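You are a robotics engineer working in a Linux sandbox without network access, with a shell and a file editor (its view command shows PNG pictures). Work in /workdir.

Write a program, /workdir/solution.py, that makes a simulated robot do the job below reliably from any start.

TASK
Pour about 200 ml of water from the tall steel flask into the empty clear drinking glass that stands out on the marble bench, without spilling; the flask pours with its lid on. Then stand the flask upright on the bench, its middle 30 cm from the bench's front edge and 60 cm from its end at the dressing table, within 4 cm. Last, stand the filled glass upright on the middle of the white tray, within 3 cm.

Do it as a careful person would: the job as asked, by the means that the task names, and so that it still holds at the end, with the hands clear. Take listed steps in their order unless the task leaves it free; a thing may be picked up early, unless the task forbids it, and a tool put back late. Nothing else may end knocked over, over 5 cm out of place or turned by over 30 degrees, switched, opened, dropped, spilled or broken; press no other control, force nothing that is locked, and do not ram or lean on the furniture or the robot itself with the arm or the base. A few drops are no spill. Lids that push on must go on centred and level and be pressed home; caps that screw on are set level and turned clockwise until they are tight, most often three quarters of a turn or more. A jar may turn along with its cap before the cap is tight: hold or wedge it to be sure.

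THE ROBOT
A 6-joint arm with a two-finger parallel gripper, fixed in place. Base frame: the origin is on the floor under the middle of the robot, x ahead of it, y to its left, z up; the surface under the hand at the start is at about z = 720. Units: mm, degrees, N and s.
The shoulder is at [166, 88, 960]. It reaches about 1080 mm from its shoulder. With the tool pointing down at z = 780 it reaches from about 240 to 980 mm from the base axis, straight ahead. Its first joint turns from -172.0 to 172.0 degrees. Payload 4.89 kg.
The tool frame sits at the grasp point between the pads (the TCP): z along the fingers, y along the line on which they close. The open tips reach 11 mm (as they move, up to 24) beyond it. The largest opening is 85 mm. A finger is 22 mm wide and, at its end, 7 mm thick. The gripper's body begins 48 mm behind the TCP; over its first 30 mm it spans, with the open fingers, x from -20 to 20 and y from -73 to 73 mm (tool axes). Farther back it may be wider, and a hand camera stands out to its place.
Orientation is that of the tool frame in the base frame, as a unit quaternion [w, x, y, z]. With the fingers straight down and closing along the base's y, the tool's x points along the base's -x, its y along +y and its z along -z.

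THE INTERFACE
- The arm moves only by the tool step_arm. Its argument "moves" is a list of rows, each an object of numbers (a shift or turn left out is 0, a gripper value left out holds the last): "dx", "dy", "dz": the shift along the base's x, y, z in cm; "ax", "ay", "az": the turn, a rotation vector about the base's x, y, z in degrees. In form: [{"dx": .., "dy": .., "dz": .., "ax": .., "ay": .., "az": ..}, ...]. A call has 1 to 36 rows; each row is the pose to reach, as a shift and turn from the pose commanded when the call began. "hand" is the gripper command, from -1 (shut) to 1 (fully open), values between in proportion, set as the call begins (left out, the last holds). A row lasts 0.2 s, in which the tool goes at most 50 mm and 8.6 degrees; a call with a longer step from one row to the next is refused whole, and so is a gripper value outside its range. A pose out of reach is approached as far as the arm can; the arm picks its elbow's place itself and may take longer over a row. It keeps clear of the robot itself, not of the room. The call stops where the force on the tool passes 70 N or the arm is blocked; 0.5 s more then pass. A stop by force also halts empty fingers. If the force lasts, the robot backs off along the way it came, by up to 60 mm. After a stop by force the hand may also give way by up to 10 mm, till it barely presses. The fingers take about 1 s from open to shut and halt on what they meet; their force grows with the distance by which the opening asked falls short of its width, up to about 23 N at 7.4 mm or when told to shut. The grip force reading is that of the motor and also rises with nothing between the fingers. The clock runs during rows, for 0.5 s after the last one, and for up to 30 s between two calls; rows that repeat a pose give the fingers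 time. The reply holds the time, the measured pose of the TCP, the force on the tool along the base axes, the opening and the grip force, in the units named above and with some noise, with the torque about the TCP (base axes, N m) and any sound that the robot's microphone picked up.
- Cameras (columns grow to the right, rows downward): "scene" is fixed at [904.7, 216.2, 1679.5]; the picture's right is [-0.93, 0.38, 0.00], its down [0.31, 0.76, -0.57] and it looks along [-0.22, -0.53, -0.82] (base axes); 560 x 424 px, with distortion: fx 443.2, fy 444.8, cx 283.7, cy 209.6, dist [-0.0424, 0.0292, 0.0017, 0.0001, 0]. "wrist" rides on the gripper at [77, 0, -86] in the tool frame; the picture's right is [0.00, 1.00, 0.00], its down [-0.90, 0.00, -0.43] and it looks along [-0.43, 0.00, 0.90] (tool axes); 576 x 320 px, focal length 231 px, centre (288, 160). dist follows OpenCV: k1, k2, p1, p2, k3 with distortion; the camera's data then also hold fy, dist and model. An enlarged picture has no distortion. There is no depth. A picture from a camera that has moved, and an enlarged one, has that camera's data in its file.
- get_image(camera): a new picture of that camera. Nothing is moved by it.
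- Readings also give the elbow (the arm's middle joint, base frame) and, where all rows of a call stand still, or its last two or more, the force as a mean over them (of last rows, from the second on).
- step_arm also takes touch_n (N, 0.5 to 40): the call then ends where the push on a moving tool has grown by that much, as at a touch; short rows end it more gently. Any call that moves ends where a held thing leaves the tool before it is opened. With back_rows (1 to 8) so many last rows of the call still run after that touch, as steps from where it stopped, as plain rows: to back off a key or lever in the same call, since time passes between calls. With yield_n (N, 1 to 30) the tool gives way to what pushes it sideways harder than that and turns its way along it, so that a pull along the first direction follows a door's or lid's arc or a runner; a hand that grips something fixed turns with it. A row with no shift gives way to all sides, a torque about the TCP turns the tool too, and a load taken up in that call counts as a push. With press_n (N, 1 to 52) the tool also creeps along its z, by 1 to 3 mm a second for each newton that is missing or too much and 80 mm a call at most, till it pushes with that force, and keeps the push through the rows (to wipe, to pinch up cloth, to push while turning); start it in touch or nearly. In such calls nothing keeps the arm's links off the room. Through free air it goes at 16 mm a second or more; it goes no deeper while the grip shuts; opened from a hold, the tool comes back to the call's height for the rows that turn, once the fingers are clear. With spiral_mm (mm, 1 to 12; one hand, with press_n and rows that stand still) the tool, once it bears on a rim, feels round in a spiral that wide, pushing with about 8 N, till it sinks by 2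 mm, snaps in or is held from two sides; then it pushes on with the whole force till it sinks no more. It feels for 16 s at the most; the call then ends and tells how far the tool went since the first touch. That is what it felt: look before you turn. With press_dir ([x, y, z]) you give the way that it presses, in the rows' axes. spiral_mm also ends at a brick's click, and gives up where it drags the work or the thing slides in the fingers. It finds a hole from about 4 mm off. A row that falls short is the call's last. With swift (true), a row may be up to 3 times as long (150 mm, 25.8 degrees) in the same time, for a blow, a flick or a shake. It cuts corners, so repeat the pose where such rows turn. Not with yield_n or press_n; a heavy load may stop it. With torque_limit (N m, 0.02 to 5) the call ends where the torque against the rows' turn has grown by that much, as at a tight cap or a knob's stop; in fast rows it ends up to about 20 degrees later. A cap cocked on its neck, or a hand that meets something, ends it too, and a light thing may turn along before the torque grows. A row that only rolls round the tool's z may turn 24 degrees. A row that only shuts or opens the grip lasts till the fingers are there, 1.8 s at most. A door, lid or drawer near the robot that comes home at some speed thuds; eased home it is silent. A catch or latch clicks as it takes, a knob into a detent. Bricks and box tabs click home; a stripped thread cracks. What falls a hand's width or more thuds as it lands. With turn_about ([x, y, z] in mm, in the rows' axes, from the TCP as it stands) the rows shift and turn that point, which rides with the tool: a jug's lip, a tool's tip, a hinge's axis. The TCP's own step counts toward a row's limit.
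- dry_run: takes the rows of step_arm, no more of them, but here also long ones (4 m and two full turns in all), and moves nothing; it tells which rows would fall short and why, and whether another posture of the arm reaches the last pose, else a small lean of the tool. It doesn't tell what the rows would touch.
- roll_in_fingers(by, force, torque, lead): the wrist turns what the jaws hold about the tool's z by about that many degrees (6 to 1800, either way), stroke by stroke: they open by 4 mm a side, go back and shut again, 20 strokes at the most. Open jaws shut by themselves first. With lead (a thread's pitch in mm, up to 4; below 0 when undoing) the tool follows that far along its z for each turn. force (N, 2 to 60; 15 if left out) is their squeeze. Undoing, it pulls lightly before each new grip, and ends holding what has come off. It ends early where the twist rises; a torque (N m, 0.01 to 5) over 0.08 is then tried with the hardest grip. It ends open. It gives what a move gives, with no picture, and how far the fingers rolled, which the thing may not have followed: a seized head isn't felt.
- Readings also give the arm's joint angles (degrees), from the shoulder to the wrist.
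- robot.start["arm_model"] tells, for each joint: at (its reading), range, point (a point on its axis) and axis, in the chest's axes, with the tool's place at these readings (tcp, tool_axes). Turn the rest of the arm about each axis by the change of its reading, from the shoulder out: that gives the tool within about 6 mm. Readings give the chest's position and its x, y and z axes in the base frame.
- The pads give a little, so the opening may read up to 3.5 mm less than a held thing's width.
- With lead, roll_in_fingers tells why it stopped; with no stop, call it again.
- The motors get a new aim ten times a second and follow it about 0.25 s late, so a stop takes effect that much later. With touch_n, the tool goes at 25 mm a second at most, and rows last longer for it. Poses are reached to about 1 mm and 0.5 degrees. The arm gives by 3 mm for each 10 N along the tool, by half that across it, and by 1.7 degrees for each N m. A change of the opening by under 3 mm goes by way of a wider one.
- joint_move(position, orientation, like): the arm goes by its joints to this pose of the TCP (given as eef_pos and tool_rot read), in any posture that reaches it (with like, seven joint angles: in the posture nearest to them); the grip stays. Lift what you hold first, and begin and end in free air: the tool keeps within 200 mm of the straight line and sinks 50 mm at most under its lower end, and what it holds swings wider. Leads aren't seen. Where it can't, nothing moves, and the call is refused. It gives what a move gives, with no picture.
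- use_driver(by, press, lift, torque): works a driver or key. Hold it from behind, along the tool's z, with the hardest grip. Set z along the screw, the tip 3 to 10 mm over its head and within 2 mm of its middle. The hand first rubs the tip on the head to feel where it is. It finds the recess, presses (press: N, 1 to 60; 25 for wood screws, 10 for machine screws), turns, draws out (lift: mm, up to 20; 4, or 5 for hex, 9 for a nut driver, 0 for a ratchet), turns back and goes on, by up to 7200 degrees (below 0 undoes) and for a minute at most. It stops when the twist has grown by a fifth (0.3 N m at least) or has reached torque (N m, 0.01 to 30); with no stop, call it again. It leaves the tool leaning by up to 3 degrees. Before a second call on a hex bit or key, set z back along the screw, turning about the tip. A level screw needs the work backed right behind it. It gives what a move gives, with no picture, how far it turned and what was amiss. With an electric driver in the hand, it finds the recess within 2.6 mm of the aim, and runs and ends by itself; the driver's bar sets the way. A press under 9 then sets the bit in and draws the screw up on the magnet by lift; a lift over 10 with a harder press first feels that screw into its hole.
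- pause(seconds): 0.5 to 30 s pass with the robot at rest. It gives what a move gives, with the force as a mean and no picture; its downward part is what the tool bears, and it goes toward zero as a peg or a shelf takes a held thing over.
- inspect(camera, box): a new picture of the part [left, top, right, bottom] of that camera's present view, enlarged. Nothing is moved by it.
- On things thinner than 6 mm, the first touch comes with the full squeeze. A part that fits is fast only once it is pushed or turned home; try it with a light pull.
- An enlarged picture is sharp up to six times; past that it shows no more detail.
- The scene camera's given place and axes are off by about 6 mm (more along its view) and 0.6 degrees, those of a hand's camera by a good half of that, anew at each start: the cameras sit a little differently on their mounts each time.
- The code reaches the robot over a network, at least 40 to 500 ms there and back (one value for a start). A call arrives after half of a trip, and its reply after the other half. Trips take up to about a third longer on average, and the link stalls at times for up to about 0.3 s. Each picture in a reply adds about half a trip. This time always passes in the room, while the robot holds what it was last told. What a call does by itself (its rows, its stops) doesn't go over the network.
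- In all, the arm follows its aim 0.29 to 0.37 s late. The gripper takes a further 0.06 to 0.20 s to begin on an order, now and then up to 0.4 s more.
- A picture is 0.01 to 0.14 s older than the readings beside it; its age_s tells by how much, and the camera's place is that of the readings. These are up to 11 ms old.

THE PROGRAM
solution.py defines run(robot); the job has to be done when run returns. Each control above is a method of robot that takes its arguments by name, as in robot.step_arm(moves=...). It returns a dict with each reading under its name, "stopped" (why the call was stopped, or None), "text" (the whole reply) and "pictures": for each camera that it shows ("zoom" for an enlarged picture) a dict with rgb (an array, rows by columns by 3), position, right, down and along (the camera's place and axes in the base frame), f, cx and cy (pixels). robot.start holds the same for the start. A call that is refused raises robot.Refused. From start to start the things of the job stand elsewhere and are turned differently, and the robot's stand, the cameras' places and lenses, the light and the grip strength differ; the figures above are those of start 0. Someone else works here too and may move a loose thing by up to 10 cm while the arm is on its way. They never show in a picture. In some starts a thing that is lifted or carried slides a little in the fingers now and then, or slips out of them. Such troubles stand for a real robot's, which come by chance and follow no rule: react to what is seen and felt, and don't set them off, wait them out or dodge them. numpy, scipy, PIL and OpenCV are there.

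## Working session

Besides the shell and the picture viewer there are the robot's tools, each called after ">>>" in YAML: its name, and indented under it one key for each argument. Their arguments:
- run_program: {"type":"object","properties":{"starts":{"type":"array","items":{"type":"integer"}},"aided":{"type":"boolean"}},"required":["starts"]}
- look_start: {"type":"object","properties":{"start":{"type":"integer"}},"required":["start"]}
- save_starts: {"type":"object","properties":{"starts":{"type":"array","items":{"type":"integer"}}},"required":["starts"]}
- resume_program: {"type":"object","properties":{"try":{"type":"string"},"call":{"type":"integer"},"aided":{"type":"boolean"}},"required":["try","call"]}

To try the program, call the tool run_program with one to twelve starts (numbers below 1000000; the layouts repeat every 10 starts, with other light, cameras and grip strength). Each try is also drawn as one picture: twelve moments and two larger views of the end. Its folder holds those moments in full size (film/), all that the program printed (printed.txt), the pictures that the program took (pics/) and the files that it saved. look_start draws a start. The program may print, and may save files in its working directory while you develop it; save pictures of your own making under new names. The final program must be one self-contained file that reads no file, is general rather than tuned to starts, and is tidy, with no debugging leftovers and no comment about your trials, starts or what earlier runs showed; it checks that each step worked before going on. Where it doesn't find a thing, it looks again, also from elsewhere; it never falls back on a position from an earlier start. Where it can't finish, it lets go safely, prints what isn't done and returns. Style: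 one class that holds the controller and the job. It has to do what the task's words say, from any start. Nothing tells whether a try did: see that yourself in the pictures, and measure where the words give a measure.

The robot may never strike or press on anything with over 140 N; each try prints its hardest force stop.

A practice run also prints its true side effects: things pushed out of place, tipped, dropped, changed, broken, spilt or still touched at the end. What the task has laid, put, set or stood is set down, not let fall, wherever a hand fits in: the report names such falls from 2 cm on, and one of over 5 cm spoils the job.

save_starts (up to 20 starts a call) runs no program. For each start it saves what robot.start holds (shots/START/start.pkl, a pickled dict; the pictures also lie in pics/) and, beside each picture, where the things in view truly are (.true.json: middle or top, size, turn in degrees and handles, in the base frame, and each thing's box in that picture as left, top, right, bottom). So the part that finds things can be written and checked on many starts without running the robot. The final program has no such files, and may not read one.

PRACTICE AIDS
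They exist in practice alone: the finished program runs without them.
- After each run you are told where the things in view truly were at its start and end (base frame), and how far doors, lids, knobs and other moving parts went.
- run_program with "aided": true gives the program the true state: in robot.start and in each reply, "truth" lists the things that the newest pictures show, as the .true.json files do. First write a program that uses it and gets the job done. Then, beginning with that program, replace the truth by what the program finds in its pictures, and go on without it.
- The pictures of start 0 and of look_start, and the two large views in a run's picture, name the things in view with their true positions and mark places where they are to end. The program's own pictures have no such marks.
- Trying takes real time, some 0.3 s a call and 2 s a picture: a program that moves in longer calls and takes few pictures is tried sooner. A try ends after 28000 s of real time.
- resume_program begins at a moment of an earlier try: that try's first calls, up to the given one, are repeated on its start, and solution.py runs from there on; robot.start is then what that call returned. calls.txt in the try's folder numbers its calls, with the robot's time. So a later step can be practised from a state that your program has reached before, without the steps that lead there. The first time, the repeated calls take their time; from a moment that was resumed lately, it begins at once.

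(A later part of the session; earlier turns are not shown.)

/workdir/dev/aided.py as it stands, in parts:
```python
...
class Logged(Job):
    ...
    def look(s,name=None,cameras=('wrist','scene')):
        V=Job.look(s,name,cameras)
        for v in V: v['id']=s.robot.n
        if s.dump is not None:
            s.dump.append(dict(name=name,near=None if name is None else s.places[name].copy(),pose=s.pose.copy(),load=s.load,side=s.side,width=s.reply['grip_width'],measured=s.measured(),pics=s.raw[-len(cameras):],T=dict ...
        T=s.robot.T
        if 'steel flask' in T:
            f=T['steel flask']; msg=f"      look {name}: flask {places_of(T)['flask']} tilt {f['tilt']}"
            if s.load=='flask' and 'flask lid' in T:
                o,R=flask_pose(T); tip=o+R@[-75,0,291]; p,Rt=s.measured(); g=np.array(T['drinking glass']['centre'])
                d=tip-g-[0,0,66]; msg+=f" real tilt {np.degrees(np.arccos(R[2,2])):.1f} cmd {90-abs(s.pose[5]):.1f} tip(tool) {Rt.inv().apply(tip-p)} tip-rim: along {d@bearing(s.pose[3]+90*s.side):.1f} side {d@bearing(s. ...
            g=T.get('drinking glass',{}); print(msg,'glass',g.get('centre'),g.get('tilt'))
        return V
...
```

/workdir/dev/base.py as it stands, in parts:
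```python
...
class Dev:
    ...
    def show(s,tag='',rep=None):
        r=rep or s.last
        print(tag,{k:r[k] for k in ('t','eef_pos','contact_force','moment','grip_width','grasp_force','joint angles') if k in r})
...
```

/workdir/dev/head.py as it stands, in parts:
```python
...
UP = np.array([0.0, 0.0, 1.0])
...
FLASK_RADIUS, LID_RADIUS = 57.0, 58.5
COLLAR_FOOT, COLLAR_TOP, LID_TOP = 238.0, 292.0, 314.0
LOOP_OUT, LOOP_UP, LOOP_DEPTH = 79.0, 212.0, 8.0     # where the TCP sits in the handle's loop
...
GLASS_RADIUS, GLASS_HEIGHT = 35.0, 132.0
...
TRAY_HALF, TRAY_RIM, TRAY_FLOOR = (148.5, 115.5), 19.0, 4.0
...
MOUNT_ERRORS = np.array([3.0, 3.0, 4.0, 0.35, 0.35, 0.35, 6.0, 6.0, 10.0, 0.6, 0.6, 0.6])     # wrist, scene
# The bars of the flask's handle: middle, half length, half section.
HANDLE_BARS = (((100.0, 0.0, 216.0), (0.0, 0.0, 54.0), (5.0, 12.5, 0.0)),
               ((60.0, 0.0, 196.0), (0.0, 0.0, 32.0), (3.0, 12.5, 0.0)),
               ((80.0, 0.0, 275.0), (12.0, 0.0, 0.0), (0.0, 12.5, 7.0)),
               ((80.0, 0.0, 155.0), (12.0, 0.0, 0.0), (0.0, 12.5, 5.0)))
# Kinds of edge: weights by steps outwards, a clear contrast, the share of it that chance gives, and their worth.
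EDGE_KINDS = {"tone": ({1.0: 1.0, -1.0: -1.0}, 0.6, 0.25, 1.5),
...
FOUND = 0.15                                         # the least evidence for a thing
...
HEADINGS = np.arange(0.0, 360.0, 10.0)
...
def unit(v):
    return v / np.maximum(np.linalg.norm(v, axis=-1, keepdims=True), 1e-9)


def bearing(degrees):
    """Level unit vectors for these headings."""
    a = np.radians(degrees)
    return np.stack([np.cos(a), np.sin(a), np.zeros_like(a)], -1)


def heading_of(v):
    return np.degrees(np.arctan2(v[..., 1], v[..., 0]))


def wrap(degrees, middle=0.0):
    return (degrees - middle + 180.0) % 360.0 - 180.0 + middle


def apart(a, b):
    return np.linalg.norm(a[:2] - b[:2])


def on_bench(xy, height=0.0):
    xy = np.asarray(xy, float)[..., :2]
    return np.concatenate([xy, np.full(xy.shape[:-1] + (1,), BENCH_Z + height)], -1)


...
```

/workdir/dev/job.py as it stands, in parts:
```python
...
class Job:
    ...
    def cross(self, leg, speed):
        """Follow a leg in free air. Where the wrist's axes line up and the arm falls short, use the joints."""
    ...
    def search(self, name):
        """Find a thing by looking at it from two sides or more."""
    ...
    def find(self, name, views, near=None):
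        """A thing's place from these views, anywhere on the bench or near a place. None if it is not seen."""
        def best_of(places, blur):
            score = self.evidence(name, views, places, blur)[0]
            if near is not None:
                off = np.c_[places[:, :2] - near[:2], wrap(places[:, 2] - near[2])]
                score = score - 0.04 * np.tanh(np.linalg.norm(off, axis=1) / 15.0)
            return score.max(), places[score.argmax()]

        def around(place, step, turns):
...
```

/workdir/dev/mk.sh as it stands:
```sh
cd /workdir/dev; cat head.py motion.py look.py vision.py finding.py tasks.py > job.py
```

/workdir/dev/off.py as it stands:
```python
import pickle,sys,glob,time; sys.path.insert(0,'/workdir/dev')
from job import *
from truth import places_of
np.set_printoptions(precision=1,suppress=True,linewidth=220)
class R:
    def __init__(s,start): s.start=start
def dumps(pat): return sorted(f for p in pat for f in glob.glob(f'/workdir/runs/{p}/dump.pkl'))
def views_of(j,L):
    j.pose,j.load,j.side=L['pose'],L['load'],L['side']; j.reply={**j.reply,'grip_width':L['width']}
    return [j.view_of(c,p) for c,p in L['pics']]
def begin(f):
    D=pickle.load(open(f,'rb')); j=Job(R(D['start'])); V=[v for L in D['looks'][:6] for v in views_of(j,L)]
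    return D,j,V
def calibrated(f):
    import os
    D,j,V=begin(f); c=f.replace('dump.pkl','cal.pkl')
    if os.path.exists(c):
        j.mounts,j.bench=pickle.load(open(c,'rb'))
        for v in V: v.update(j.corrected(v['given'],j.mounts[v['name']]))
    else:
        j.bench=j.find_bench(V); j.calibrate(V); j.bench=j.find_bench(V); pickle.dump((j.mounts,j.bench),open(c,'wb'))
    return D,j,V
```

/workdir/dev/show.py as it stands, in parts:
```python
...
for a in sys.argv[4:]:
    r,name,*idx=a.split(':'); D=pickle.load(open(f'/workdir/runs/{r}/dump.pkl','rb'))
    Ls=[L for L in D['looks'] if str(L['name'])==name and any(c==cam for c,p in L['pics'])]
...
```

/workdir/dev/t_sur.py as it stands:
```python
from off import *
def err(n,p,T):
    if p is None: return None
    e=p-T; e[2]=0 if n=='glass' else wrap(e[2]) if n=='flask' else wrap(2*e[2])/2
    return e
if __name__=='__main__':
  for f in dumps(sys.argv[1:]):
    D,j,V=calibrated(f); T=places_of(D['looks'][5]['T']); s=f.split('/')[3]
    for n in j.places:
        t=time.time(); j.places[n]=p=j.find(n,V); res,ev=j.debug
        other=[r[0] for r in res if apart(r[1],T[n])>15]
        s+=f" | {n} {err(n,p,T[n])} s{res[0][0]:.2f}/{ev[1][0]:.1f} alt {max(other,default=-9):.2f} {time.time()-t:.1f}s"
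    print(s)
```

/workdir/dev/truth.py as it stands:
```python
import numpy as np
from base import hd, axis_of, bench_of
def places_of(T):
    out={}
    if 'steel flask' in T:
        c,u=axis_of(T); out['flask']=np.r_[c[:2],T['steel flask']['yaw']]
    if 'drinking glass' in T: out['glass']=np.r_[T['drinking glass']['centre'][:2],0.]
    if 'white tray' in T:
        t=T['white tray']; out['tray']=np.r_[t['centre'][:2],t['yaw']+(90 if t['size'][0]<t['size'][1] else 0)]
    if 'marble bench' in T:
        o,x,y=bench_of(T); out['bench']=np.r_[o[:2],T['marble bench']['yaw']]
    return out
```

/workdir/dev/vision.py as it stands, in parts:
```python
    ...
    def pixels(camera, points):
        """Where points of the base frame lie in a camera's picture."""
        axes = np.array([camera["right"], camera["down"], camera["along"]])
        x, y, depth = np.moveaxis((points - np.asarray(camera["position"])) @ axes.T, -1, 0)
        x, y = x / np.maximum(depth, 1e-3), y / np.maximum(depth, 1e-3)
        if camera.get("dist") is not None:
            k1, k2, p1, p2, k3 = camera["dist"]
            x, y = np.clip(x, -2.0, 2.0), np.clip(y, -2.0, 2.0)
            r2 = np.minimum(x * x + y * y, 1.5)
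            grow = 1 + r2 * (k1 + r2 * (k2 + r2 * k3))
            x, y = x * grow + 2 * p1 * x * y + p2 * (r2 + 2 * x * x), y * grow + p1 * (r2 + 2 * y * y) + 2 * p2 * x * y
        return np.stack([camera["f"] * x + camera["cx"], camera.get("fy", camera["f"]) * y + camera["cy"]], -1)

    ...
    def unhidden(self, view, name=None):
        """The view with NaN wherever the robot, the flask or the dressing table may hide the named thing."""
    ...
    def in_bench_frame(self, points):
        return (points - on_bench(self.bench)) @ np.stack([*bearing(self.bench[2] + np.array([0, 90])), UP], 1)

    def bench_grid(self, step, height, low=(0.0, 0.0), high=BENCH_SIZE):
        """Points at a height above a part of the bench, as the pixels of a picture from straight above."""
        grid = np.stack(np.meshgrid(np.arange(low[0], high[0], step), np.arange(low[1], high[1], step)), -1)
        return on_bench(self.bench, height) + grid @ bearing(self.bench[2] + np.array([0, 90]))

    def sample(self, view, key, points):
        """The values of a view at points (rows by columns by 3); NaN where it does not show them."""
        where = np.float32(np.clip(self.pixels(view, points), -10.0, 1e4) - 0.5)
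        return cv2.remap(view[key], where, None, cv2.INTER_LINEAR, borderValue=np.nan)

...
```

```bash
cd /workdir/dev && cat > finding.py <<'E'

    # ------------------------------------------------------------------ finding the things

    @staticmethod
    def handle_edges(eyes):
        """The outlines of the handle's bars, and which of their points the flask's body leaves in sight."""
        points, tangents = [], []
        for (middle, along, section), way in itertools.product(np.array(HANDLE_BARS), (1, -1)):
            line = middle + np.linspace(-1, 1, max(int(along.max() / 4), 4))[:, None] * along
            points.append(line + section * np.tanh(6.0 * unit(np.cross(line - eyes, way * along))))
            tangents.append(way * unit(along) + 0 * line)
        points = np.concatenate(points, 1)
        rays = eyes - points
        below_lid = np.clip((LID_TOP - points[..., 2]) / np.maximum(rays[..., 2], 1.0), 0.0, 1.0)
        nearest = np.clip(-np.sum((points * rays)[..., :2], -1) / np.sum(rays[..., :2] ** 2, -1), 0.0, below_lid)
        passes = np.linalg.norm((points + nearest[..., None] * rays)[..., :2], axis=-1)
        return points, np.vstack(tangents), passes > FLASK_RADIUS - 2.0

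    @staticmethod
    def collar_edges(eyes):
        """The two sides and the foot of the flask's dark collar."""
        span = np.maximum(np.linalg.norm(eyes[..., :2], axis=-1), 1.2 * FLASK_RADIUS)
        ways = np.repeat([1.0, -1.0, 0.0], (5, 5, 10))
        radial = bearing(heading_of(eyes) + ways * np.degrees(np.arccos(FLASK_RADIUS / span))
                         + np.r_[np.zeros(10), np.linspace(-55.0, 55.0, 10)])
        heights = np.r_[np.tile(np.linspace(COLLAR_FOOT + 7.0, COLLAR_TOP - 7.0, 5), 2), np.full(10, COLLAR_FOOT)]
        tangents = np.where(ways[:, None], ways[:, None] * UP, np.cross(UP, radial))
        return FLASK_RADIUS * radial + heights[:, None] * UP, tangents, True

    def edges(self, name, eyes, rough):
        """A thing's edges in its own frame: kind, worth, points, their directions, and which are in sight.

        Seen from the eye, the thing lies to the left of an edge.
        """
        radial = bearing(HEADINGS[::3 if rough else 1])
        if name == "glass":
            return [("lines", 1.0, GLASS_RADIUS * radial + GLASS_HEIGHT * UP, np.cross(UP, radial), True)]
        if name == "flask":
            steep = unit(eyes - LID_TOP * UP)[..., 2] > 0.25
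            return [("yellow", 0.2, LID_RADIUS * radial + LID_TOP * UP, np.cross(UP, radial), steep),
                    ("tone", 0.3, *self.collar_edges(eyes))] + ([] if rough else [("tone", 0.7, *self.handle_edges(eyes))])
        count = 3 if rough else 12
        outward = bearing(np.repeat([0.0, 90.0, 180.0, 270.0], count))
        along = np.cross(UP, outward)
        points = (outward + np.tile(np.linspace(-0.8, 0.8, count), 4)[:, None] * along) * (*TRAY_HALF, 0.0)
        return [("yellow", 1.0, points + TRAY_RIM * UP, along, True)]

    def evidence(self, name, views, places, blur, rough=False):
        """For a thing at each of these places: how well the views bear it out, and how much of it they show."""
        origins, axes = on_bench(places)[:, None], Rotation.from_euler("z", places[:, 2:], degrees=True).as_matrix()
        if name == "glass" and self.places["tray"] is not None:
            origins[np.linalg.norm(places[:, :2] - self.places["tray"][:2], axis=1) < 100.0] += TRAY_FLOOR * UP
        score = sight = 0.0
        for view in views:
            eyes = (view["position"] - origins) @ axes
            for kind, worth, points, tangents, shown in self.edges(name, eyes, rough):
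                rays = points - eyes
                reach = np.maximum(blur, 1.2 * np.linalg.norm(rays, axis=-1, keepdims=True) / view["f"])
                outward = reach * unit(np.cross(rays, tangents)) @ axes.swapaxes(1, 2)
                points = origins + points @ axes.swapaxes(1, 2)
                weights, clear, chance = EDGE_KINDS[kind]
                contrast = sum(weight * self.sample(view, kind, points + step * outward) for step, weight in weights)
                shown = shown & ~np.isnan(contrast)
                score += worth * np.where(shown, np.clip(contrast / clear, -0.3, 1.0) - chance, 0.0).mean(1)
                sight += worth * shown.mean(1)
        return score, sight

    def candidates(self, name, views, near):
        """The likeliest places of a thing on a coarse grid over the bench, or round a place."""
        step = SEARCH_BLURS[name][0]
        middle = None if near is None else self.in_bench_frame(on_bench(near))[:2]
        grid = self.bench_grid(step, 0.0, *(() if near is None else (middle - 130.0, middle + 130.0)))
        score = np.full(grid.shape[:2], -np.inf)
        for heading in np.arange(0.0, 180.0, 12.0) if name == "tray" else (0.0,):
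            for rows in np.array_split(np.arange(len(grid)), grid.size // 20000 + 1):
                places = grid[rows].reshape(-1, 3) * (1, 1, 0) + (0, 0, heading)
                found = self.evidence(name, views, places, min(step, 2.0) if name == "glass" else step, True)[0]
                score[rows] = np.maximum(score[rows], found.reshape(len(rows), -1))
        peaks = score == cv2.dilate(score, np.ones((5, 5), np.uint8))
        return grid[peaks][np.argsort(-score[peaks])[:6], :2]

    def find(self, name, views, near=None):
        """A thing's place from these views, anywhere on the bench or near a place. None if it is not seen."""
        def best_around(place, blur, turns):
            places = place + np.array(list(itertools.product(*[0.7 * blur * np.array([0, -1, 1])] * 2, turns)))
            score = self.evidence(name, views, places, blur)[0]
            if near is not None:
                off = np.c_[places[:, :2] - near[:2], wrap(places[:, 2] - near[2])]
                score = score - 0.04 * np.tanh(np.linalg.norm(off, axis=1) / 15.0)
            return score.max(), places[score.argmax()]

        def refined(place):
            for blur in blurs:
                for _ in range(4):
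                    old = place
                    score, place = best_around(place, blur, (0,) if name == "glass" else (0, -0.6 * blur, 0.6 * blur))
                    if np.array_equal(place, old):
                        break
            return score, place

        views, blurs = [self.unhidden(view, name) for view in views], SEARCH_BLURS[name][1:]
        starts = [best_around(np.r_[xy, 0.0], blurs[0], (0,) if name == "glass" else HEADINGS)[1]
                  for xy in self.candidates(name, views, near)]
        results = sorted(map(refined, starts + ([] if near is None else [near])), key=lambda result: -result[0])
        score, place = results[0]
        self.debug = results, self.evidence(name, views, place[None], blurs[-1])
        return place if score > FOUND else None
E
python - <<'E'
import re
h=open('head.py').read()
a=h.index('# Kinds of edge'); b=h.index('FOUND =')
h=h[:a]+'''# Kinds of edge: weights at steps outwards across it, a clear contrast, and the share of that which chance gives.
EDGE_KINDS = {"tone": (((1.0, 1.0), (-1.0, -1.0)), 0.6, 0.25),
              "yellow": (((1.0, 1.0), (-1.0, -1.0)), 0.2, 0.25),
              "lines": (((0.0, 1.0), (2.5, -0.5), (-2.5, -0.5)), 0.08, 0.25)}
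SEARCH_BLURS = {"flask": (10.0, 5.0, 3.0, 1.5), "glass": (3.5, 2.0, 1.2), "tray": (24.0, 14.0, 7.0, 3.5, 2.0)}
'''+h[b:]
open('head.py','w').write(h)
E
sh mk.sh; (python t_sur.py '019*' > /tmp/o1 & python t_sur.py '018*' >/tmp/o2; wait; cat /tmp/o1 /tmp/o2)
```

```text
019_start30 | flask [ 0.8  0.6 -0.3] s5.76/11.2 alt 0.10 3.3s | glass [-0.3  0.3  0. ] s5.62/7.6 alt 1.95 3.8s | tray [-2.1  3.4 -0.1] s5.46/8.3 alt 0.90 1.7s
019_start31 | flask [-1.  -2.3  0.1] s3.99/9.5 alt 1.10 3.2s | glass [-2.6 -0.6  0. ] s5.71/8.7 alt 0.47 3.0s | tray [-2.7 -0.   0.3] s5.28/8.3 alt 0.06 1.3s
019_start32 | flask [ 1.3 -1.1 -0.8] s5.11/10.0 alt 0.38 2.5s | glass [ 1.2 -0.6  0. ] s5.18/7.1 alt 1.65 3.3s | tray [-0.1  1.6 -1. ] s5.42/8.4 alt 1.33 1.6s
019_start33 | flask [ 1.2 -0.5  0.9] s4.52/8.4 alt 0.54 3.4s | glass [1.5 0.4 0. ] s6.21/8.4 alt 0.85 4.3s | tray [-2.4  1.3  0. ] s6.62/9.8 alt 1.08 1.5s
019_start34 | flask [ 0.6  1.5 -0.2] s4.43/11.4 alt 0.55 2.9s | glass [0.8 1.2 0. ] s4.97/7.4 alt 0.98 3.8s | tray [-0.8 -0.9  0. ] s3.43/6.6 alt 0.89 1.6s
019_start35 | flask [0.1 0.9 0.3] s3.18/8.5 alt 0.40 3.3s | glass [0.5 1.2 0. ] s4.97/6.9 alt 0.93 3.8s | tray [-2.9  0.7  0.3] s5.75/8.3 alt -0.15 1.3s
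019_start36 | flask [-1.4 -0.8  1.1] s3.85/7.1 alt 0.34 2.8s | glass [-0.6 -1.   0. ] s5.73/8.1 alt 2.20 3.2s | tray [-0.7  1.3  0.1] s6.59/9.6 alt 1.31 1.5s
019_start37 | flask [-0.1 -1.1 -0.1] s4.40/11.2 alt 0.39 3.2s | glass [-0.4 -0.3  0. ] s4.56/6.6 alt 1.10 3.7s | tray [-4.4 -1.3 -0.1] s3.78/7.6 alt 0.48 1.7s
019_start38 | flask [ 1.5  3.1 22. ] s2.15/3.7 alt 0.38 2.8s | glass [-1.2  1.4  0. ] s4.64/7.0 alt 2.49 3.4s | tray [-4.3  3.   0.3] s4.79/7.9 alt 1.22 1.4s
019_start39 | flask [-0.4 -1.3 -1.1] s3.60/8.2 alt 0.14 2.7s | glass [ 0.1 -0.1  0. ] s5.10/7.0 alt 0.63 3.4s | tray [-3.3 -2.3 -0.3] s5.81/7.9 alt 0.39 1.8s
018_start20 | flask [-1.  -1.5 -2.1] s4.75/10.7 alt -0.09 3.3s | glass [-0.2 -0.6  0. ] s4.52/6.6 alt 0.81 3.9s | tray [-5.   1.6 -0.1] s3.30/5.1 alt 0.88 1.8s
018_start21 | flask [-0.  -0.1 -0.8] s4.79/8.5 alt 1.04 2.5s | glass [0.6 0.8 0. ] s5.75/8.0 alt 1.11 3.5s | tray [-0.6  3.  -0.2] s5.17/7.6 alt 1.08 1.6s
018_start22 | flask [-0.2 -0.8  0.2] s4.86/11.1 alt 0.13 2.9s | glass [ 0.6 -2.1  0. ] s4.27/6.0 alt 1.68 2.8s | tray [-0.4 -0.7  0. ] s4.88/7.4 alt 1.17 1.4s
018_start23 | flask [-0.8  2.3  1.8] s4.96/11.3 alt -0.06 3.1s | glass [-0.3 -0.6  0. ] s5.73/8.0 alt 0.63 4.3s | tray [-4.   1.4  0. ] s5.70/8.5 alt 1.14 1.4s
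018_start24 | flask [2.1 1.  0.1] s4.86/11.3 alt 0.24 3.3s | glass [0.9 0.6 0. ] s5.93/8.0 alt 0.63 3.9s | tray [-0.7 -0.7  0. ] s4.74/8.0 alt 0.43 1.5s
018_start25 | flask [-0.6 -0.2 -0.3] s5.08/11.3 alt 0.62 4.4s | glass [-1.7  0.8  0. ] s4.62/6.4 alt 2.00 3.5s | tray [-4.6  1.2  0.3] s4.90/7.2 alt 1.37 1.4s
018_start26 | flask [ 1.6  3.4 -4.1] s2.16/4.0 alt 0.48 3.0s | glass [-0.4 -0.5  0. ] s5.72/7.9 alt 1.43 4.1s | tray [-1.6  3.   0.1] s6.46/9.8 alt 1.31 1.7s
018_start27 | flask [ 1.3 -0.9  0.2] s2.34/6.1 alt 0.80 3.6s | glass [0.1 0.1 0. ] s4.80/7.3 alt 1.09 3.7s | tray [-4.5 -2.1 -0.1] s4.58/9.1 alt 0.91 1.6s
018_start28 | flask [-1.   2.  -0.1] s2.54/4.8 alt 0.30 3.1s | glass [-1.9  1.9  0. ] s5.48/7.8 alt 2.52 4.0s | tray [-4.9  2.8  1. ] s4.69/7.7 alt 1.46 1.9s
018_start29 | flask [1.6 1.4 1.7] s3.82/9.3 alt 0.42 3.5s | glass [0.7 0.7 0. ] s5.23/7.1 alt 1.10 4.0s | tray [-1.4 -1.2 -0.3] s6.35/9.1 alt -0.15 1.9s
```

```bash
cd /workdir/dev && cat > t_near.py <<'E'
from off import *
from t_sur import err
# t_near.py name offset patterns
name,off=sys.argv[1],float(sys.argv[2]); rg=np.random.default_rng(0)
for f in dumps(sys.argv[3:]):
    D,j,V=calibrated(f); run=f.split('/')[3]; out=[]; last=None
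    for L in D['looks'][6:]:
        if L['name']!=name: continue
        if L['load']=='flask' and last is not None and abs(L['pose'][5]-last)<4 and last!=90: continue
        last=L['pose'][5] if L['load']=='flask' else None
        T=places_of(L['T']); j.places={n:T[n] for n in j.places}
        if L['T']['steel flask']['tilt']>3 and L['load']!='flask': break
        near=T[name]+np.r_[off*bearing(rg.uniform(0,360))[:2],0 if name=='glass' else rg.uniform(-1,1)*min(off,25)]
        W=views_of(j,L); t=time.time(); p=j.find(name,W,near); t=time.time()-t; res,ev=j.debug
        U=[j.unhidden(v,name) for v in W]; per=[np.array(j.evidence(name,[u],res[0][1][None],SEARCH_BLURS[name][-1])).ravel() for u in U]
        e=err(name,res[0][1],T[name]); other=max([r[0] for r in res if apart(r[1],T[name])>15],default=-9)
        if name=='flask': # error of the loop: out, through
            d=res[0][1][:2]+79*bearing(res[0][1][2])[:2]-T[name][:2]-79*bearing(T[name][2])[:2]; e[:2]=d@bearing(T[name][2]+np.array([0,90]))[:,:2].T
        out.append((run,L['n'],L['pose'][2],L['load'],e,res[0][0],other,per,t))
        print(run,'#%d z%.0f'%(L['n'],L['pose'][2]),L['load'] or '',e,'s%.2f alt %.2f'%(res[0][0],other),' '.join('%.2f/%.2f'%tuple(x) for x in per),'%.1fs'%t,'BAD' if np.abs(e).max()>5 else '','NONE' if p is None else '')
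E
(python t_near.py flask 5 '019*' > /tmp/o1 & python t_near.py glass 5 '019*' >/tmp/o2; wait; cat /tmp/o1)
```

```text
019_start30 #23 z1150  [-0.6 -0.1 -0.2] s1.22 alt 0.25 0.61/1.19 0.63/1.20 0.5s  
019_start30 #26 z990  [-0.7 -0.5 -0.6] s0.96 alt 0.24 0.32/0.85 0.65/1.20 0.5s  
019_start30 #35 z1190  [-1.9 -1.1 -0.7] s1.13 alt 0.21 0.60/1.20 0.54/1.01 0.5s  
019_start30 #40 z1190  [-1.6 -0.9 -0.4] s0.81 alt -0.03 0.28/1.20 0.55/1.10 0.5s  
019_start30 #45 z1150  [-1.9 -1.4 -1. ] s0.87 alt 0.30 0.40/0.80 0.49/0.92 0.5s  
019_start30 #48 z932  [-1.5 -0.4 -1.1] s0.83 alt 0.15 0.35/0.90 0.49/1.06 0.5s  
019_start30 #51 z932  [-1.7 -0.4 -0.2] s0.72 alt 0.12 0.32/0.71 0.41/0.91 0.5s  
019_start30 #126 z932  [-2.1 -0.9 -0.3] s0.74 alt -0.01 0.42/0.91 0.34/0.51 0.5s  
019_start30 #184 z1190  [-3.   3.   2.5] s0.25 alt -0.02 0.00/0.00 0.27/0.43 0.5s  
019_start31 #23 z1150  [-1.1  2.3  1. ] s0.88 alt 0.16 0.51/1.19 0.38/1.20 0.4s  
019_start31 #26 z990  [-2.   2.4  0.4] s0.69 alt 0.22 0.33/0.86 0.38/1.20 0.5s  
019_start31 #36 z1190  [ 1.6  1.9 -0. ] s0.77 alt -0.04 0.41/1.16 0.37/1.20 0.5s  
019_start31 #41 z1190  [ 0.7  0.6 -0.9] s0.66 alt -0.15 0.32/1.20 0.35/1.20 0.5s  
019_start31 #46 z1150  [-1.3  0.4 -0.3] s0.55 alt 0.01 0.30/0.78 0.26/1.20 0.4s  
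019_start31 #49 z932  [ 0.   1.2 -1. ] s0.82 alt 0.07 0.48/0.92 0.35/1.20 0.5s  
019_start31 #52 z932  [-1.   0.1 -2. ] s0.63 alt 0.07 0.32/0.74 0.32/1.13 0.5s  
019_start31 #117 z932  [-2.2 -2.4  0.7] s0.62 alt 0.22 0.24/0.88 0.40/1.20 0.5s  
019_start31 #171 z1190  [-1.4 -2.2  0.2] s0.38 alt 0.03 0.00/0.00 0.39/1.20 0.6s  
019_start32 #23 z1150  [-1.4 -3.3 -2.4] s1.02 alt 0.11 0.36/1.20 0.69/1.20 0.5s  
019_start32 #26 z990  [-1.  -2.5 -3.3] s0.71 alt 0.05 0.06/0.88 0.67/1.20 0.5s  
019_start32 #36 z1190  [-1.5 -0.4  0.5] s0.99 alt 0.19 0.45/0.99 0.56/0.93 0.5s  
019_start32 #41 z1190  [-1.8 -0.6 -0.1] s0.81 alt -0.11 0.27/1.20 0.55/0.93 0.3s  
019_start32 #46 z1150  [-2.1 -1.7  0.6] s0.99 alt 0.08 0.46/0.81 0.55/0.93 0.5s  
019_start32 #49 z932  [-2.  -1.   0.9] s0.83 alt 0.09 0.27/0.87 0.57/0.93 0.5s  
019_start32 #52 z932  [-2.3 -0.4 -1. ] s0.74 alt 0.13 0.28/0.72 0.48/0.97 0.5s  
019_start32 #116 z932  [-2.6  0.7  1.7] s0.80 alt 0.21 0.43/0.87 0.39/0.66 0.5s  
019_start32 #174 z1190  [-1.2  0.8  1.3] s0.36 alt 0.03 0.00/0.00 0.38/0.64 0.5s  
019_start33 #23 z1150  [-1.1  0.9  0. ] s0.96 alt 0.14 0.37/0.82 0.61/1.20 0.5s  
019_start33 #26 z932  [-1.   1.1  0. ] s0.96 alt -0.00 0.39/0.93 0.59/1.20 0.5s  
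019_start33 #29 z932  [-1.5  1.3  0. ] s0.82 alt 0.07 0.29/0.73 0.55/1.20 0.5s  
019_start34 #23 z1150  [-2.3 -0.4 -0.3] s0.54 alt 0.16 0.33/0.69 0.22/1.20 0.5s  
019_start34 #26 z932  [-1.7  0.5 -0.7] s0.72 alt 0.08 0.45/0.93 0.27/1.20 0.4s  
019_start34 #29 z932  [-1.7  0.4 -0.6] s0.62 alt 0.05 0.35/0.70 0.28/1.20 0.4s  
019_start34 #97 z934  [-1.3  0.5  0.3] s0.92 alt -0.01 0.47/0.94 0.46/1.20 0.5s  
019_start34 #162 z1190  [ 0.9  1.  -0.6] s0.50 alt 0.05 0.00/0.00 0.52/1.20 1.1s  
019_start35 #23 z1150  [-0.7 -3.7 -1.7] s0.70 alt -0.02 0.39/1.19 0.33/1.20 0.6s  
019_start35 #26 z990  [-1.2 -1.4 -0.6] s0.50 alt 0.10 0.16/0.88 0.36/1.20 0.7s  
019_start35 #35 z1190  [-1.1  0.2  0. ] s0.76 alt -0.07 0.46/1.20 0.32/1.10 0.4s  
019_start35 #40 z1190  [-1.1 -0.2  1.1] s0.75 alt -0.16 0.36/1.20 0.41/1.10 0.4s  
019_start35 #45 z1150  [-1.7  0.7  0.1] s0.62 alt 0.21 0.26/0.73 0.37/1.10 0.4s  
019_start35 #48 z932  [-1.  -0.2  1. ] s0.82 alt 0.17 0.43/0.93 0.40/1.09 0.4s  
019_start35 #51 z932  [-1.9 -0.7 -0.1] s0.67 alt -0.00 0.40/0.69 0.29/0.96 0.4s  
019_start35 #127 z933  [-0.1  0.   0.3] s0.89 alt 0.17 0.47/0.95 0.43/1.07 0.4s  
019_start35 #190 z1190  [-0.   0.1  0.3] s0.47 alt -0.02 0.00/0.00 0.48/1.10 0.5s  
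019_start36 #23 z1150  [ 0.9 -0.8  0.5] s0.76 alt -0.08 0.31/0.66 0.46/0.95 0.5s  
019_start36 #26 z1001  [ 0.7 -0.4  0.2] s0.62 alt -0.02 0.17/0.26 0.47/0.95 0.5s  
019_start36 #36 z1190  [-1.6 -1.3 -0.9] s0.47 alt -0.07 0.17/1.08 0.32/0.54 0.4s  
019_start36 #38 z1190  [-1.6 11.7  9.4] s0.47 alt -0.04 0.13/0.96 0.36/0.68 0.5s BAD 
019_start36 #43 z1150  [-1.9 -2.4 -1.8] s0.67 alt -0.07 0.36/0.68 0.33/0.52 0.5s  
019_start36 #46 z1001  [-0.3 -3.  -1.9] s0.46 alt -0.16 0.15/0.24 0.32/0.52 0.5s  
019_start36 #55 z1190  [-0.6 -1.1 -0.5] s0.60 alt -0.00 0.29/1.10 0.32/0.50 0.6s  
019_start36 #57 z1190  [-0.3  0.1  0.1] s0.61 alt -0.08 0.30/1.10 0.33/0.50 0.5s  
019_start36 #62 z1150  [-0.3 -1.8 -1.1] s0.61 alt -0.03 0.29/0.68 0.33/0.50 0.5s  
019_start36 #65 z932  [ 0.5 -5.3 -3.5] s0.65 alt 0.06 0.37/0.94 0.30/0.44 0.5s BAD 
019_start36 #68 z932  [-1.2 -2.5 -0.6] s0.55 alt 0.09 0.33/0.70 0.24/0.39 0.5s  
019_start36 #144 z932  [-2.6 -0.2  0.4] s0.60 alt 0.08 0.32/0.95 0.31/0.58 0.5s  
019_start36 #202 z1190  [ 1.8 -0.2 -2. ] s0.20 alt -0.01 0.00/0.00 0.21/0.37 0.5s  
019_start37 #23 z1150  [-2.7  0.7  0.5] s0.70 alt 0.23 0.29/0.75 0.42/0.96 0.5s  
019_start37 #26 z932  [-2.3  0.5  0.8] s0.87 alt -0.09 0.36/0.90 0.52/1.09 0.5s  
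019_start37 #29 z932  [-2.5 -0.6  0.2] s0.67 alt 0.11 0.26/0.68 0.43/0.95 0.5s  
019_start37 #93 z934  [-1.1 -2.4 -0.1] s0.69 alt 0.03 0.28/0.94 0.43/1.02 0.4s  
019_start37 #157 z1190  [ 0.2 -1.4  0.6] s0.46 alt 0.03 0.00/0.00 0.47/1.07 0.4s  
019_start38 #23 z1150  [-1.7 -3.4 -1. ] s0.58 alt -0.03 0.31/0.75 0.28/0.50 0.5s  
019_start38 #26 z932  [-0.7 -7.3 -5.4] s0.57 alt 0.16 0.29/0.89 0.29/0.45 0.5s BAD 
019_start38 #29 z932  [-4.9  5.2  4.5] s0.58 alt 0.09 0.32/0.73 0.28/0.41 0.4s BAD 
019_start38 #103 z935  [-1.8 -1.3 -0.2] s0.59 alt 0.07 0.37/0.95 0.24/0.50 0.5s  
019_start38 #159 z1190  [-18.6  48.   38.9] s0.20 alt 0.09 0.00/0.00 0.24/0.55 0.5s BAD 
019_start39 #23 z1150  [-2.  -0.1 -1.2] s0.53 alt -0.03 0.35/0.78 0.20/0.55 0.5s  
019_start39 #26 z932  [-2.3 -0.4 -0.5] s0.50 alt 0.01 0.28/0.89 0.22/0.55 0.4s  
019_start39 #29 z932  [-1.1 -1.7 -1.6] s0.46 alt -0.03 0.25/0.70 0.22/0.53 0.4s  
019_start39 #109 z933  [-2.1 -3.1 -1.9] s0.55 alt 0.06 0.30/0.94 0.26/0.51 0.4s  
019_start39 #170 z1190  [-1.8 -5.5 -3.1] s0.25 alt 0.06 0.00/0.00 0.26/0.51 0.5s BAD 
```

```bash
cd /workdir/dev && cat > ov.py <<'E'
from off import *
# ov.py name cols run:n:cam ...
name,cols=sys.argv[1],int(sys.argv[2]); ims=[]
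for a in sys.argv[3:]:
    r,n,cam=a.split(':'); D,j,V=calibrated(f'/workdir/runs/{r}/dump.pkl'); L=[L for L in D['looks'] if L['n']==int(n)][0]
    T=places_of(L['T']); j.places={n:T[n] for n in j.places}; v=[v for v in views_of(j,L) if v['name'][0]==cam][0]; u=j.unhidden(v,name)
    im=v['given']['rgb'].copy(); im=(255*(im/255.)**.7).astype(np.uint8); im[np.isnan(u['light'])]//=2
    P=T[name][None]; o=on_bench(P)[:,None]; ax=Rotation.from_euler('z',P[:,2:],degrees=True).as_matrix(); pts=[]
    for kind,w,p,t,sh in j.edges(name,(v['position']-o)@ax,False):
        q=j.pixels(v,o+p@ax.swapaxes(1,2))[0]; pts.append(q[(np.ones((1,len(q)),bool)&sh)[0]])
    pts=np.vstack(pts); c=(pts.max(0)+pts.min(0))/2; s=560/(np.ptp(pts,axis=0).max()*1.3); M=np.array([[s,0,280-s*(c[0]-.5)],[0,s,280-s*(c[1]-.5)]])
    im=cv2.warpAffine(im,M,(560,560),flags=cv2.INTER_CUBIC)
    for p in (pts-c)*s+280: cv2.circle(im,tuple(np.round(p).astype(int).tolist()),1,(255,0,0),-1)
    cv2.putText(im,a,(2,14),0,.5,(0,255,0),1); ims.append(im)
while len(ims)%cols: ims.append(0*ims[0])
cv2.imwrite('/tmp/a.png',np.vstack([np.hstack(ims[i:i+cols]) for i in range(0,len(ims),cols)])[...,::-1])
E
python ov.py flask 3 019_start38:26:w 019_start38:26:s 019_start38:159:s 019_start30:23:s 019_start30:40:w 019_start35:23:s
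```

```text
(no output)
```

View /tmp/a.png

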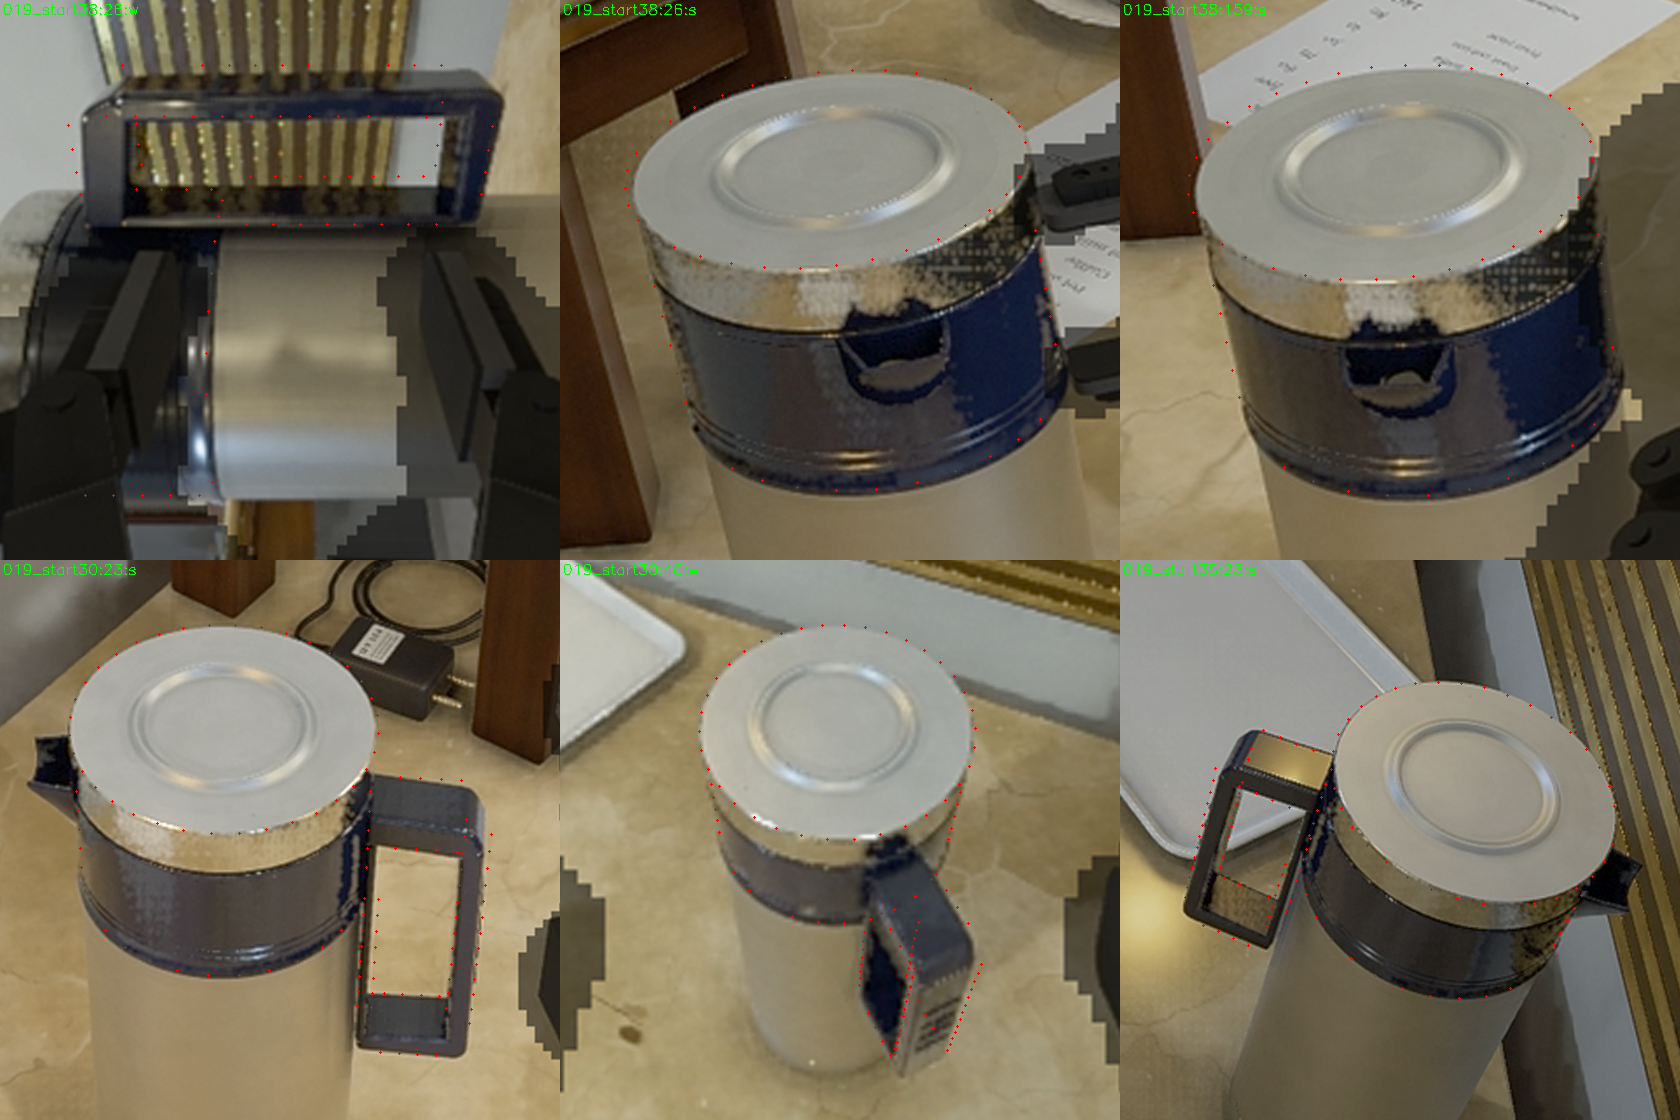

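```bash
cd /workdir/dev && cat > fit.py <<'E'
from off import *
import job
data=[]
for f in dumps(['019*','018*']):
    D,j,V=calibrated(f)
    for L in D['looks'][6:]:
        if L['name']!='flask': continue
        if L['T']['steel flask']['tilt']>1: break
        T=places_of(L['T']); j.places={n:T[n] for n in j.places}
        for v in views_of(j,L):
            u=j.unhidden(v,'flask'); u={k:x for k,x in u.items() if k not in('given','light','lines')}; u['yellow']=u['yellow']
            if j.evidence('flask',[u],T['flask'][None],2)[1]>.3: data.append((u,T['flask']))
    del D,V
print(len(data))
B=np.array(list(HANDLE_BARS)+[((-68,0,287),(4,0,0),(0,11,4))],float)
def total(B,**k):
    job.HANDLE_BARS=B
    for a,b in k.items(): setattr(job,a,b)
    return np.mean([j.evidence('flask',[u],p[None],1.5)[0][0] for u,p in data])
K=dict(FLASK_RADIUS=57.,LID_RADIUS=58.5,COLLAR_FOOT=238.,LID_TOP=314.)
best=total(B,**K); print(best)
free=[(0,0,0),(0,2,0),(0,2,1),(1,0,0),(1,2,0),(1,2,1),(2,0,2),(2,2,1),(2,2,2),(3,0,2),(3,2,1),(3,2,2),(4,0,2),(4,2,1),(4,2,2),(4,0,0)]
for step in (2,1,1,.5):
    for i in free+list(K):
        for s in (step,-step):
            while True:
                C,K2=B.copy(),dict(K)
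                if i in K: K2[i]+=s
                else: C[i]+=s
                t=total(C,**K2)
                if t>best+1e-4: best,B,K=t,C,K2
                else: break
    print(step,round(best,4),B.reshape(5,9).tolist(),K,flush=True)
E
python fit.py; cat /tmp/o2 | awk 'NR%1==0' | cut -c1-110 | grep -E "BAD|NONE|s0\.[0-4]" ; wc -l /tmp/o2
```

```text
279
0.29063603
2 0.3583 [[98.0, 0.0, 216.0, 0.0, 0.0, 54.0, 3.0, 12.5, 0.0], [58.0, 0.0, 196.0, 0.0, 0.0, 32.0, 3.0, 12.5, 0.0], [80.0, 0.0, 273.0, 12.0, 0.0, 0.0, 0.0, 12.5, 7.0], [80.0, 0.0, 155.0, 12.0, 0.0, 0.0, 0.0, 12.5, 5.0], [-68.0, 0.0, 291.0, 4.0, 0.0, 0.0, 0.0, 11.0, 4.0]] {'FLASK_RADIUS': 57.0, 'LID_RADIUS': 58.5, 'COLLAR_FOOT': 236.0, 'LID_TOP': 314.0}
1 0.3831 [[99.0, 0.0, 216.0, 0.0, 0.0, 54.0, 4.0, 11.5, 0.0], [57.0, 0.0, 196.0, 0.0, 0.0, 32.0, 3.0, 12.5, 0.0], [80.0, 0.0, 273.0, 12.0, 0.0, 0.0, 0.0, 11.5, 7.0], [80.0, 0.0, 154.0, 12.0, 0.0, 0.0, 0.0, 11.5, 5.0], [-68.0, 0.0, 290.0, 4.0, 0.0, 0.0, 0.0, 12.0, 3.0]] {'FLASK_RADIUS': 57.0, 'LID_RADIUS': 58.5, 'COLLAR_FOOT': 236.0, 'LID_TOP': 314.0}
1 0.3831 [[99.0, 0.0, 216.0, 0.0, 0.0, 54.0, 4.0, 11.5, 0.0], [57.0, 0.0, 196.0, 0.0, 0.0, 32.0, 3.0, 12.5, 0.0], [80.0, 0.0, 273.0, 12.0, 0.0, 0.0, 0.0, 11.5, 7.0], [80.0, 0.0, 154.0, 12.0, 0.0, 0.0, 0.0, 11.5, 5.0], [-68.0, 0.0, 290.0, 4.0, 0.0, 0.0, 0.0, 12.0, 3.0]] {'FLASK_RADIUS': 57.0, 'LID_RADIUS': 58.5, 'COLLAR_FOOT': 236.0, 'LID_TOP': 314.0}
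0.5 0.385 [[99.0, 0.0, 216.0, 0.0, 0.0, 54.0, 4.0, 11.5, 0.0], [57.0, 0.0, 196.0, 0.0, 0.0, 32.0, 3.0, 13.0, 0.0], [80.0, 0.0, 273.0, 12.0, 0.0, 0.0, 0.0, 11.5, 7.0], [80.0, 0.0, 154.0, 12.0, 0.0, 0.0, 0.0, 12.0, 5.0], [-68.0, 0.0, 290.0, 4.0, 0.0, 0.0, 0.0, 12.0, 3.0]] {'FLASK_RADIUS': 57.0, 'LID_RADIUS': 58.5, 'COLLAR_FOOT': 236.0, 'LID_TOP': 313.5}
019_start30 #68 z994 flask [0.1 0.7 0. ] s0.47 alt -0.08 0.48/0.86 0.1s  
019_start30 #84 z1001 flask [0.  0.6 0. ] s0.47 alt 0.02 0.48/0.78 0.1s  
019_start30 #99 z1005 flask [-0.7  0.3  0. ] s0.47 alt 0.02 0.49/0.75 0.1s  
019_start31 #70 z994 flask [-0.3  0.2  0. ] s0.49 alt -0.00 0.50/0.67 0.0s  
019_start31 #86 z1002 flask [-1.5 -1.6  0. ] s0.49 alt 0.04 0.50/0.67 0.0s  
019_start33 #47 z994 flask [1.1 0.4 0. ] s0.44 alt 0.00 0.46/0.64 0.1s  
019_start33 #63 z1003 flask [ 3.3 -0.4  0. ] s0.43 alt 0.04 0.44/0.61 0.1s  
019_start33 #95 z1011 flask [1.1 0.2 0. ] s0.34 alt 0.04 0.35/0.47 0.1s  
019_start34 #46 z993 flask [1.  0.2 0. ] s0.47 alt -0.01 0.48/0.64 0.0s  
019_start34 #62 z1002 flask [1.4 0.6 0. ] s0.47 alt -0.02 0.48/0.64 0.0s  
019_start37 #100 z1150  [ 1.5 -0.4  0. ] s0.43 alt -0.02 0.00/0.00 0.44/0.58 0.1s  
91 /tmp/o2
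```

```bash
cd /workdir/dev && python - <<'E'
h=open('head.py').read()
a=h.index("# The bars of the flask's handle"); b=h.index('# Kinds of edge')
h=h[:a]+'''# The bars of the flask's handle, and its spout: middle, half length, half section.
FLASK_BARS = np.array([((99, 0, 216), (0, 0, 54), (4, 11.5, 0)), ((57, 0, 196), (0, 0, 32), (3, 12.5, 0)),
                       ((80, 0, 273), (12, 0, 0), (0, 11.5, 7)), ((80, 0, 154), (12, 0, 0), (0, 11.5, 5)),
                       ((-68, 0, 290), (4, 0, 0), (0, 12, 3))])
'''+h[b:]
h=h.replace('COLLAR_FOOT, COLLAR_TOP, LID_TOP = 238.0','COLLAR_FOOT, COLLAR_TOP, LID_TOP = 236.0')
open('head.py','w').write(h)
v=open('finding.py').read()
v=v.replace('np.array(HANDLE_BARS)','FLASK_BARS').replace('handle_edges','bar_edges').replace("The outlines of the handle's bars, and","The outlines of handle and spout, and")
open('finding.py','w').write(v)
E
sh mk.sh
cat > summ.py <<'E'
import sys,re,numpy as np
L=[l for l in open(sys.argv[1]) if '#' in l]
E=np.array([[float(x) for x in re.search(r'\[(.*?)\]',l).group(1).split()] for l in L]); S=np.array([[float(x) for x in re.search(r' s(\S+) alt (\S+)',l).groups()] for l in L])
ok=np.abs(E).max(1)<10
print(len(L),'ok',ok.sum(),'mean',E[ok].mean(0).round(1),'sd',E[ok].std(0).round(1),'score pct',np.percentile(S[ok,0],[0,5,50]).round(2) if ok.any() else '','alt pct',np.percentile(S[:,1],[50,90,99,100]).round(2))
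print(''.join([l for l in L if 'BAD' in l or 'NONE' in l][:int(sys.argv[2]) if len(sys.argv)>2 else 30]))
E
(python t_near.py flask 5 '019*' '018*' > /tmp/o1 & python t_near.py flask 95 '019*' '018*' >/tmp/o2; wait; python summ.py /tmp/o1; python summ.py /tmp/o2)
```

```text
150 ok 150 mean [ 0.  -0.3 -0.2] sd [1.1 1.6 1.2] score pct [0.19 0.39 0.8 ] alt pct [0.03 0.15 0.25 0.34]
018_start28 #153 z1190  [ 1.2 -7.7 -5.1] s0.32 alt -0.04 0.00/0.00 0.34/0.60 0.7s BAD 

150 ok 138 mean [ 0.1 -0.2 -0.1] sd [1.1 1.5 1.2] score pct [0.16 0.51 0.8 ] alt pct [0.01 0.16 0.3  0.35]
018_start20 #173 z1190  [-12.1 -42.4 -32.6] s0.38 alt 0.02 0.00/0.00 0.42/0.72 0.4s BAD 
018_start23 #169 z1190  [-10.9 -37.7 -28.2] s0.16 alt -0.04 0.00/0.00 0.20/0.60 0.5s BAD 
018_start26 #27 z1001  [-0.7 21.  14.1] s0.37 alt 0.06 0.12/0.29 0.29/0.72 0.5s BAD 
018_start26 #47 z1001  [-22.   56.4  43.9] s0.38 alt 0.00 0.16/0.25 0.26/0.72 0.5s BAD 
018_start28 #153 z1190  [-35.4 -65.4 -56.3] s0.31 alt -0.07 0.00/0.00 0.35/0.74 0.6s BAD 
019_start30 #184 z1190  [ -5.7 -23.3 -16.9] s0.23 alt -0.05 0.00/0.00 0.27/0.53 0.5s BAD 
019_start32 #26 z990  [ -1.9 -14.4 -11.2] s0.49 alt 0.03 0.06/0.80 0.47/1.12 0.6s BAD 
019_start32 #174 z1190  [-44.4  71.9  63. ] s0.32 alt 0.03 0.00/0.00 0.36/0.71 0.6s BAD 
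019_start35 #51 z932  [-15.1 -61.3 -70. ] s0.15 alt 0.15 0.19/0.46 0.00/0.56 0.9s BAD 
019_start36 #43 z1150  [-0.2 13.2 10.9] s0.62 alt -0.00 0.28/0.58 0.38/0.74 0.5s BAD 
019_start36 #46 z1001  [-32.3 -64.1 -54.3] s0.40 alt 0.02 0.14/0.41 0.30/0.74 0.4s BAD 
019_start38 #159 z1190  [-70.  -79.  -84.8] s0.14 alt 0.07 0.00/0.00 0.18/0.50 0.5s BAD NONE
```

```bash
cd /workdir/dev && (python t_near.py glass 95 '019*' '018*' > /tmp/o1 & python t_near.py tray 95 '019*' '018*' >/tmp/o2; wait; python summ.py /tmp/o1; python summ.py /tmp/o2; sort -t' ' -k1,1 /tmp/o1 | grep -E "alt (0\.[2-9]|1\.)")
```

```text
182 ok 181 mean [0.2 0.1 0. ] sd [1.  0.9 0. ] score pct [0.21 0.44 0.71] alt pct [-0.01  0.07  0.25  0.33]
018_start27 #129 z800  [-188.1  144.8    0. ] s0.05 alt 0.05 0.00/0.00 0.09/1.00 0.1s BAD NONE

52 ok 51 mean [-1.2 -0.1 -0. ] sd [1.7 1.7 0.5] score pct [0.26 0.35 0.59] alt pct [0.08 0.32 0.39 0.4 ]
018_start20 #154 z832 glass [  96.1 -125.    13.7] s0.08 alt 0.08 0.02/0.02 0.11/0.33 0.1s BAD NONE

018_start20 #125 z800  [ 0.4 -0.1  0. ] s0.73 alt 0.33 0.05/1.00 0.72/1.00 0.1s  
018_start27 #211 z1190  [-0.8  0.2  0. ] s1.11 alt 0.27 0.75/1.00 0.40/1.00 0.1s  
019_start30 #136 z800  [0.1 0.7 0. ] s0.69 alt 0.24 0.02/1.00 0.70/1.00 0.1s  
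```

```bash
cd /workdir/dev && grep -E " z(7|8)[0-9][0-9] " /tmp/o1 | cut -c1-90 | awk '{print $1,$2,$3,$(NF-2),$(NF-1)}' | paste - - - && python ov.py glass 3 018_start27:129:w 018_start27:129:s 019_start30:136:w 018_start20:125:w 019_start35:140:w 019_start37:106:w
```

```text
018_start20 #125 z800 0.05/1.00 0.72/1.00	018_start20 #128 z800 0.19/1.00 0.75/1.00	018_start21 #126 z810 0.39/1.00 0.75/1.00
018_start21 #129 z801 0.40/1.00 0.66/0.89	018_start21 #162 z810 0.35/1.00 0.75/1.00	018_start21 #165 z801 0.39/1.00 0.65/0.89
018_start22 #163 z810 0.43/1.00 0.72/1.00	018_start22 #166 z801 0.41/1.00 0.61/0.86	018_start23 #121 z800 0.56/1.00 0.71/1.00
018_start23 #124 z800 0.56/1.00 0.74/1.00	018_start24 #115 z810 0.12/0.61 0.72/1.00	018_start24 #118 z801 0.15/0.61 0.62/0.83
018_start27 #129 z800 0.09/1.00 0.1s	018_start27 #132 z800 0.19/1.00 0.10/0.14	018_start28 #107 z810 0.46/1.00 0.72/1.00
018_start28 #110 z801 0.56/1.00 0.63/0.89	018_start29 #149 z810 0.25/0.53 0.63/0.86	018_start29 #152 z801 0.16/0.53 0.60/0.81
019_start30 #136 z800 0.02/1.00 0.70/1.00	019_start30 #139 z800 0.21/1.00 0.75/1.00	019_start31 #127 z810 0.32/1.00 0.75/1.00
019_start31 #130 z801 0.37/1.00 0.73/0.97	019_start32 #126 z810 0.43/1.00 0.75/1.00	019_start32 #129 z801 0.38/1.00 0.60/0.81
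019_start34 #107 z810 0.16/0.58 0.47/0.72	019_start34 #110 z801 0.19/0.58 0.38/0.56	019_start35 #137 z800 -0.13/1.00 0.75/1.00
019_start35 #140 z800 -0.09/1.00 0.75/1.00	019_start36 #154 z810 0.32/1.00 0.70/1.00	019_start36 #157 z801 0.35/1.00 0.57/0.83
019_start37 #103 z810 0.56/1.00 0.44/0.58	019_start37 #106 z801 0.41/1.00 0.31/0.42	019_start38 #113 z810 0.34/1.00 0.71/1.00
019_start38 #116 z801 0.38/1.00 0.60/0.86	019_start39 #119 z810 0.60/1.00 0.71/1.00	019_start39 #122 z801 0.63/1.00 0.70/1.00
```

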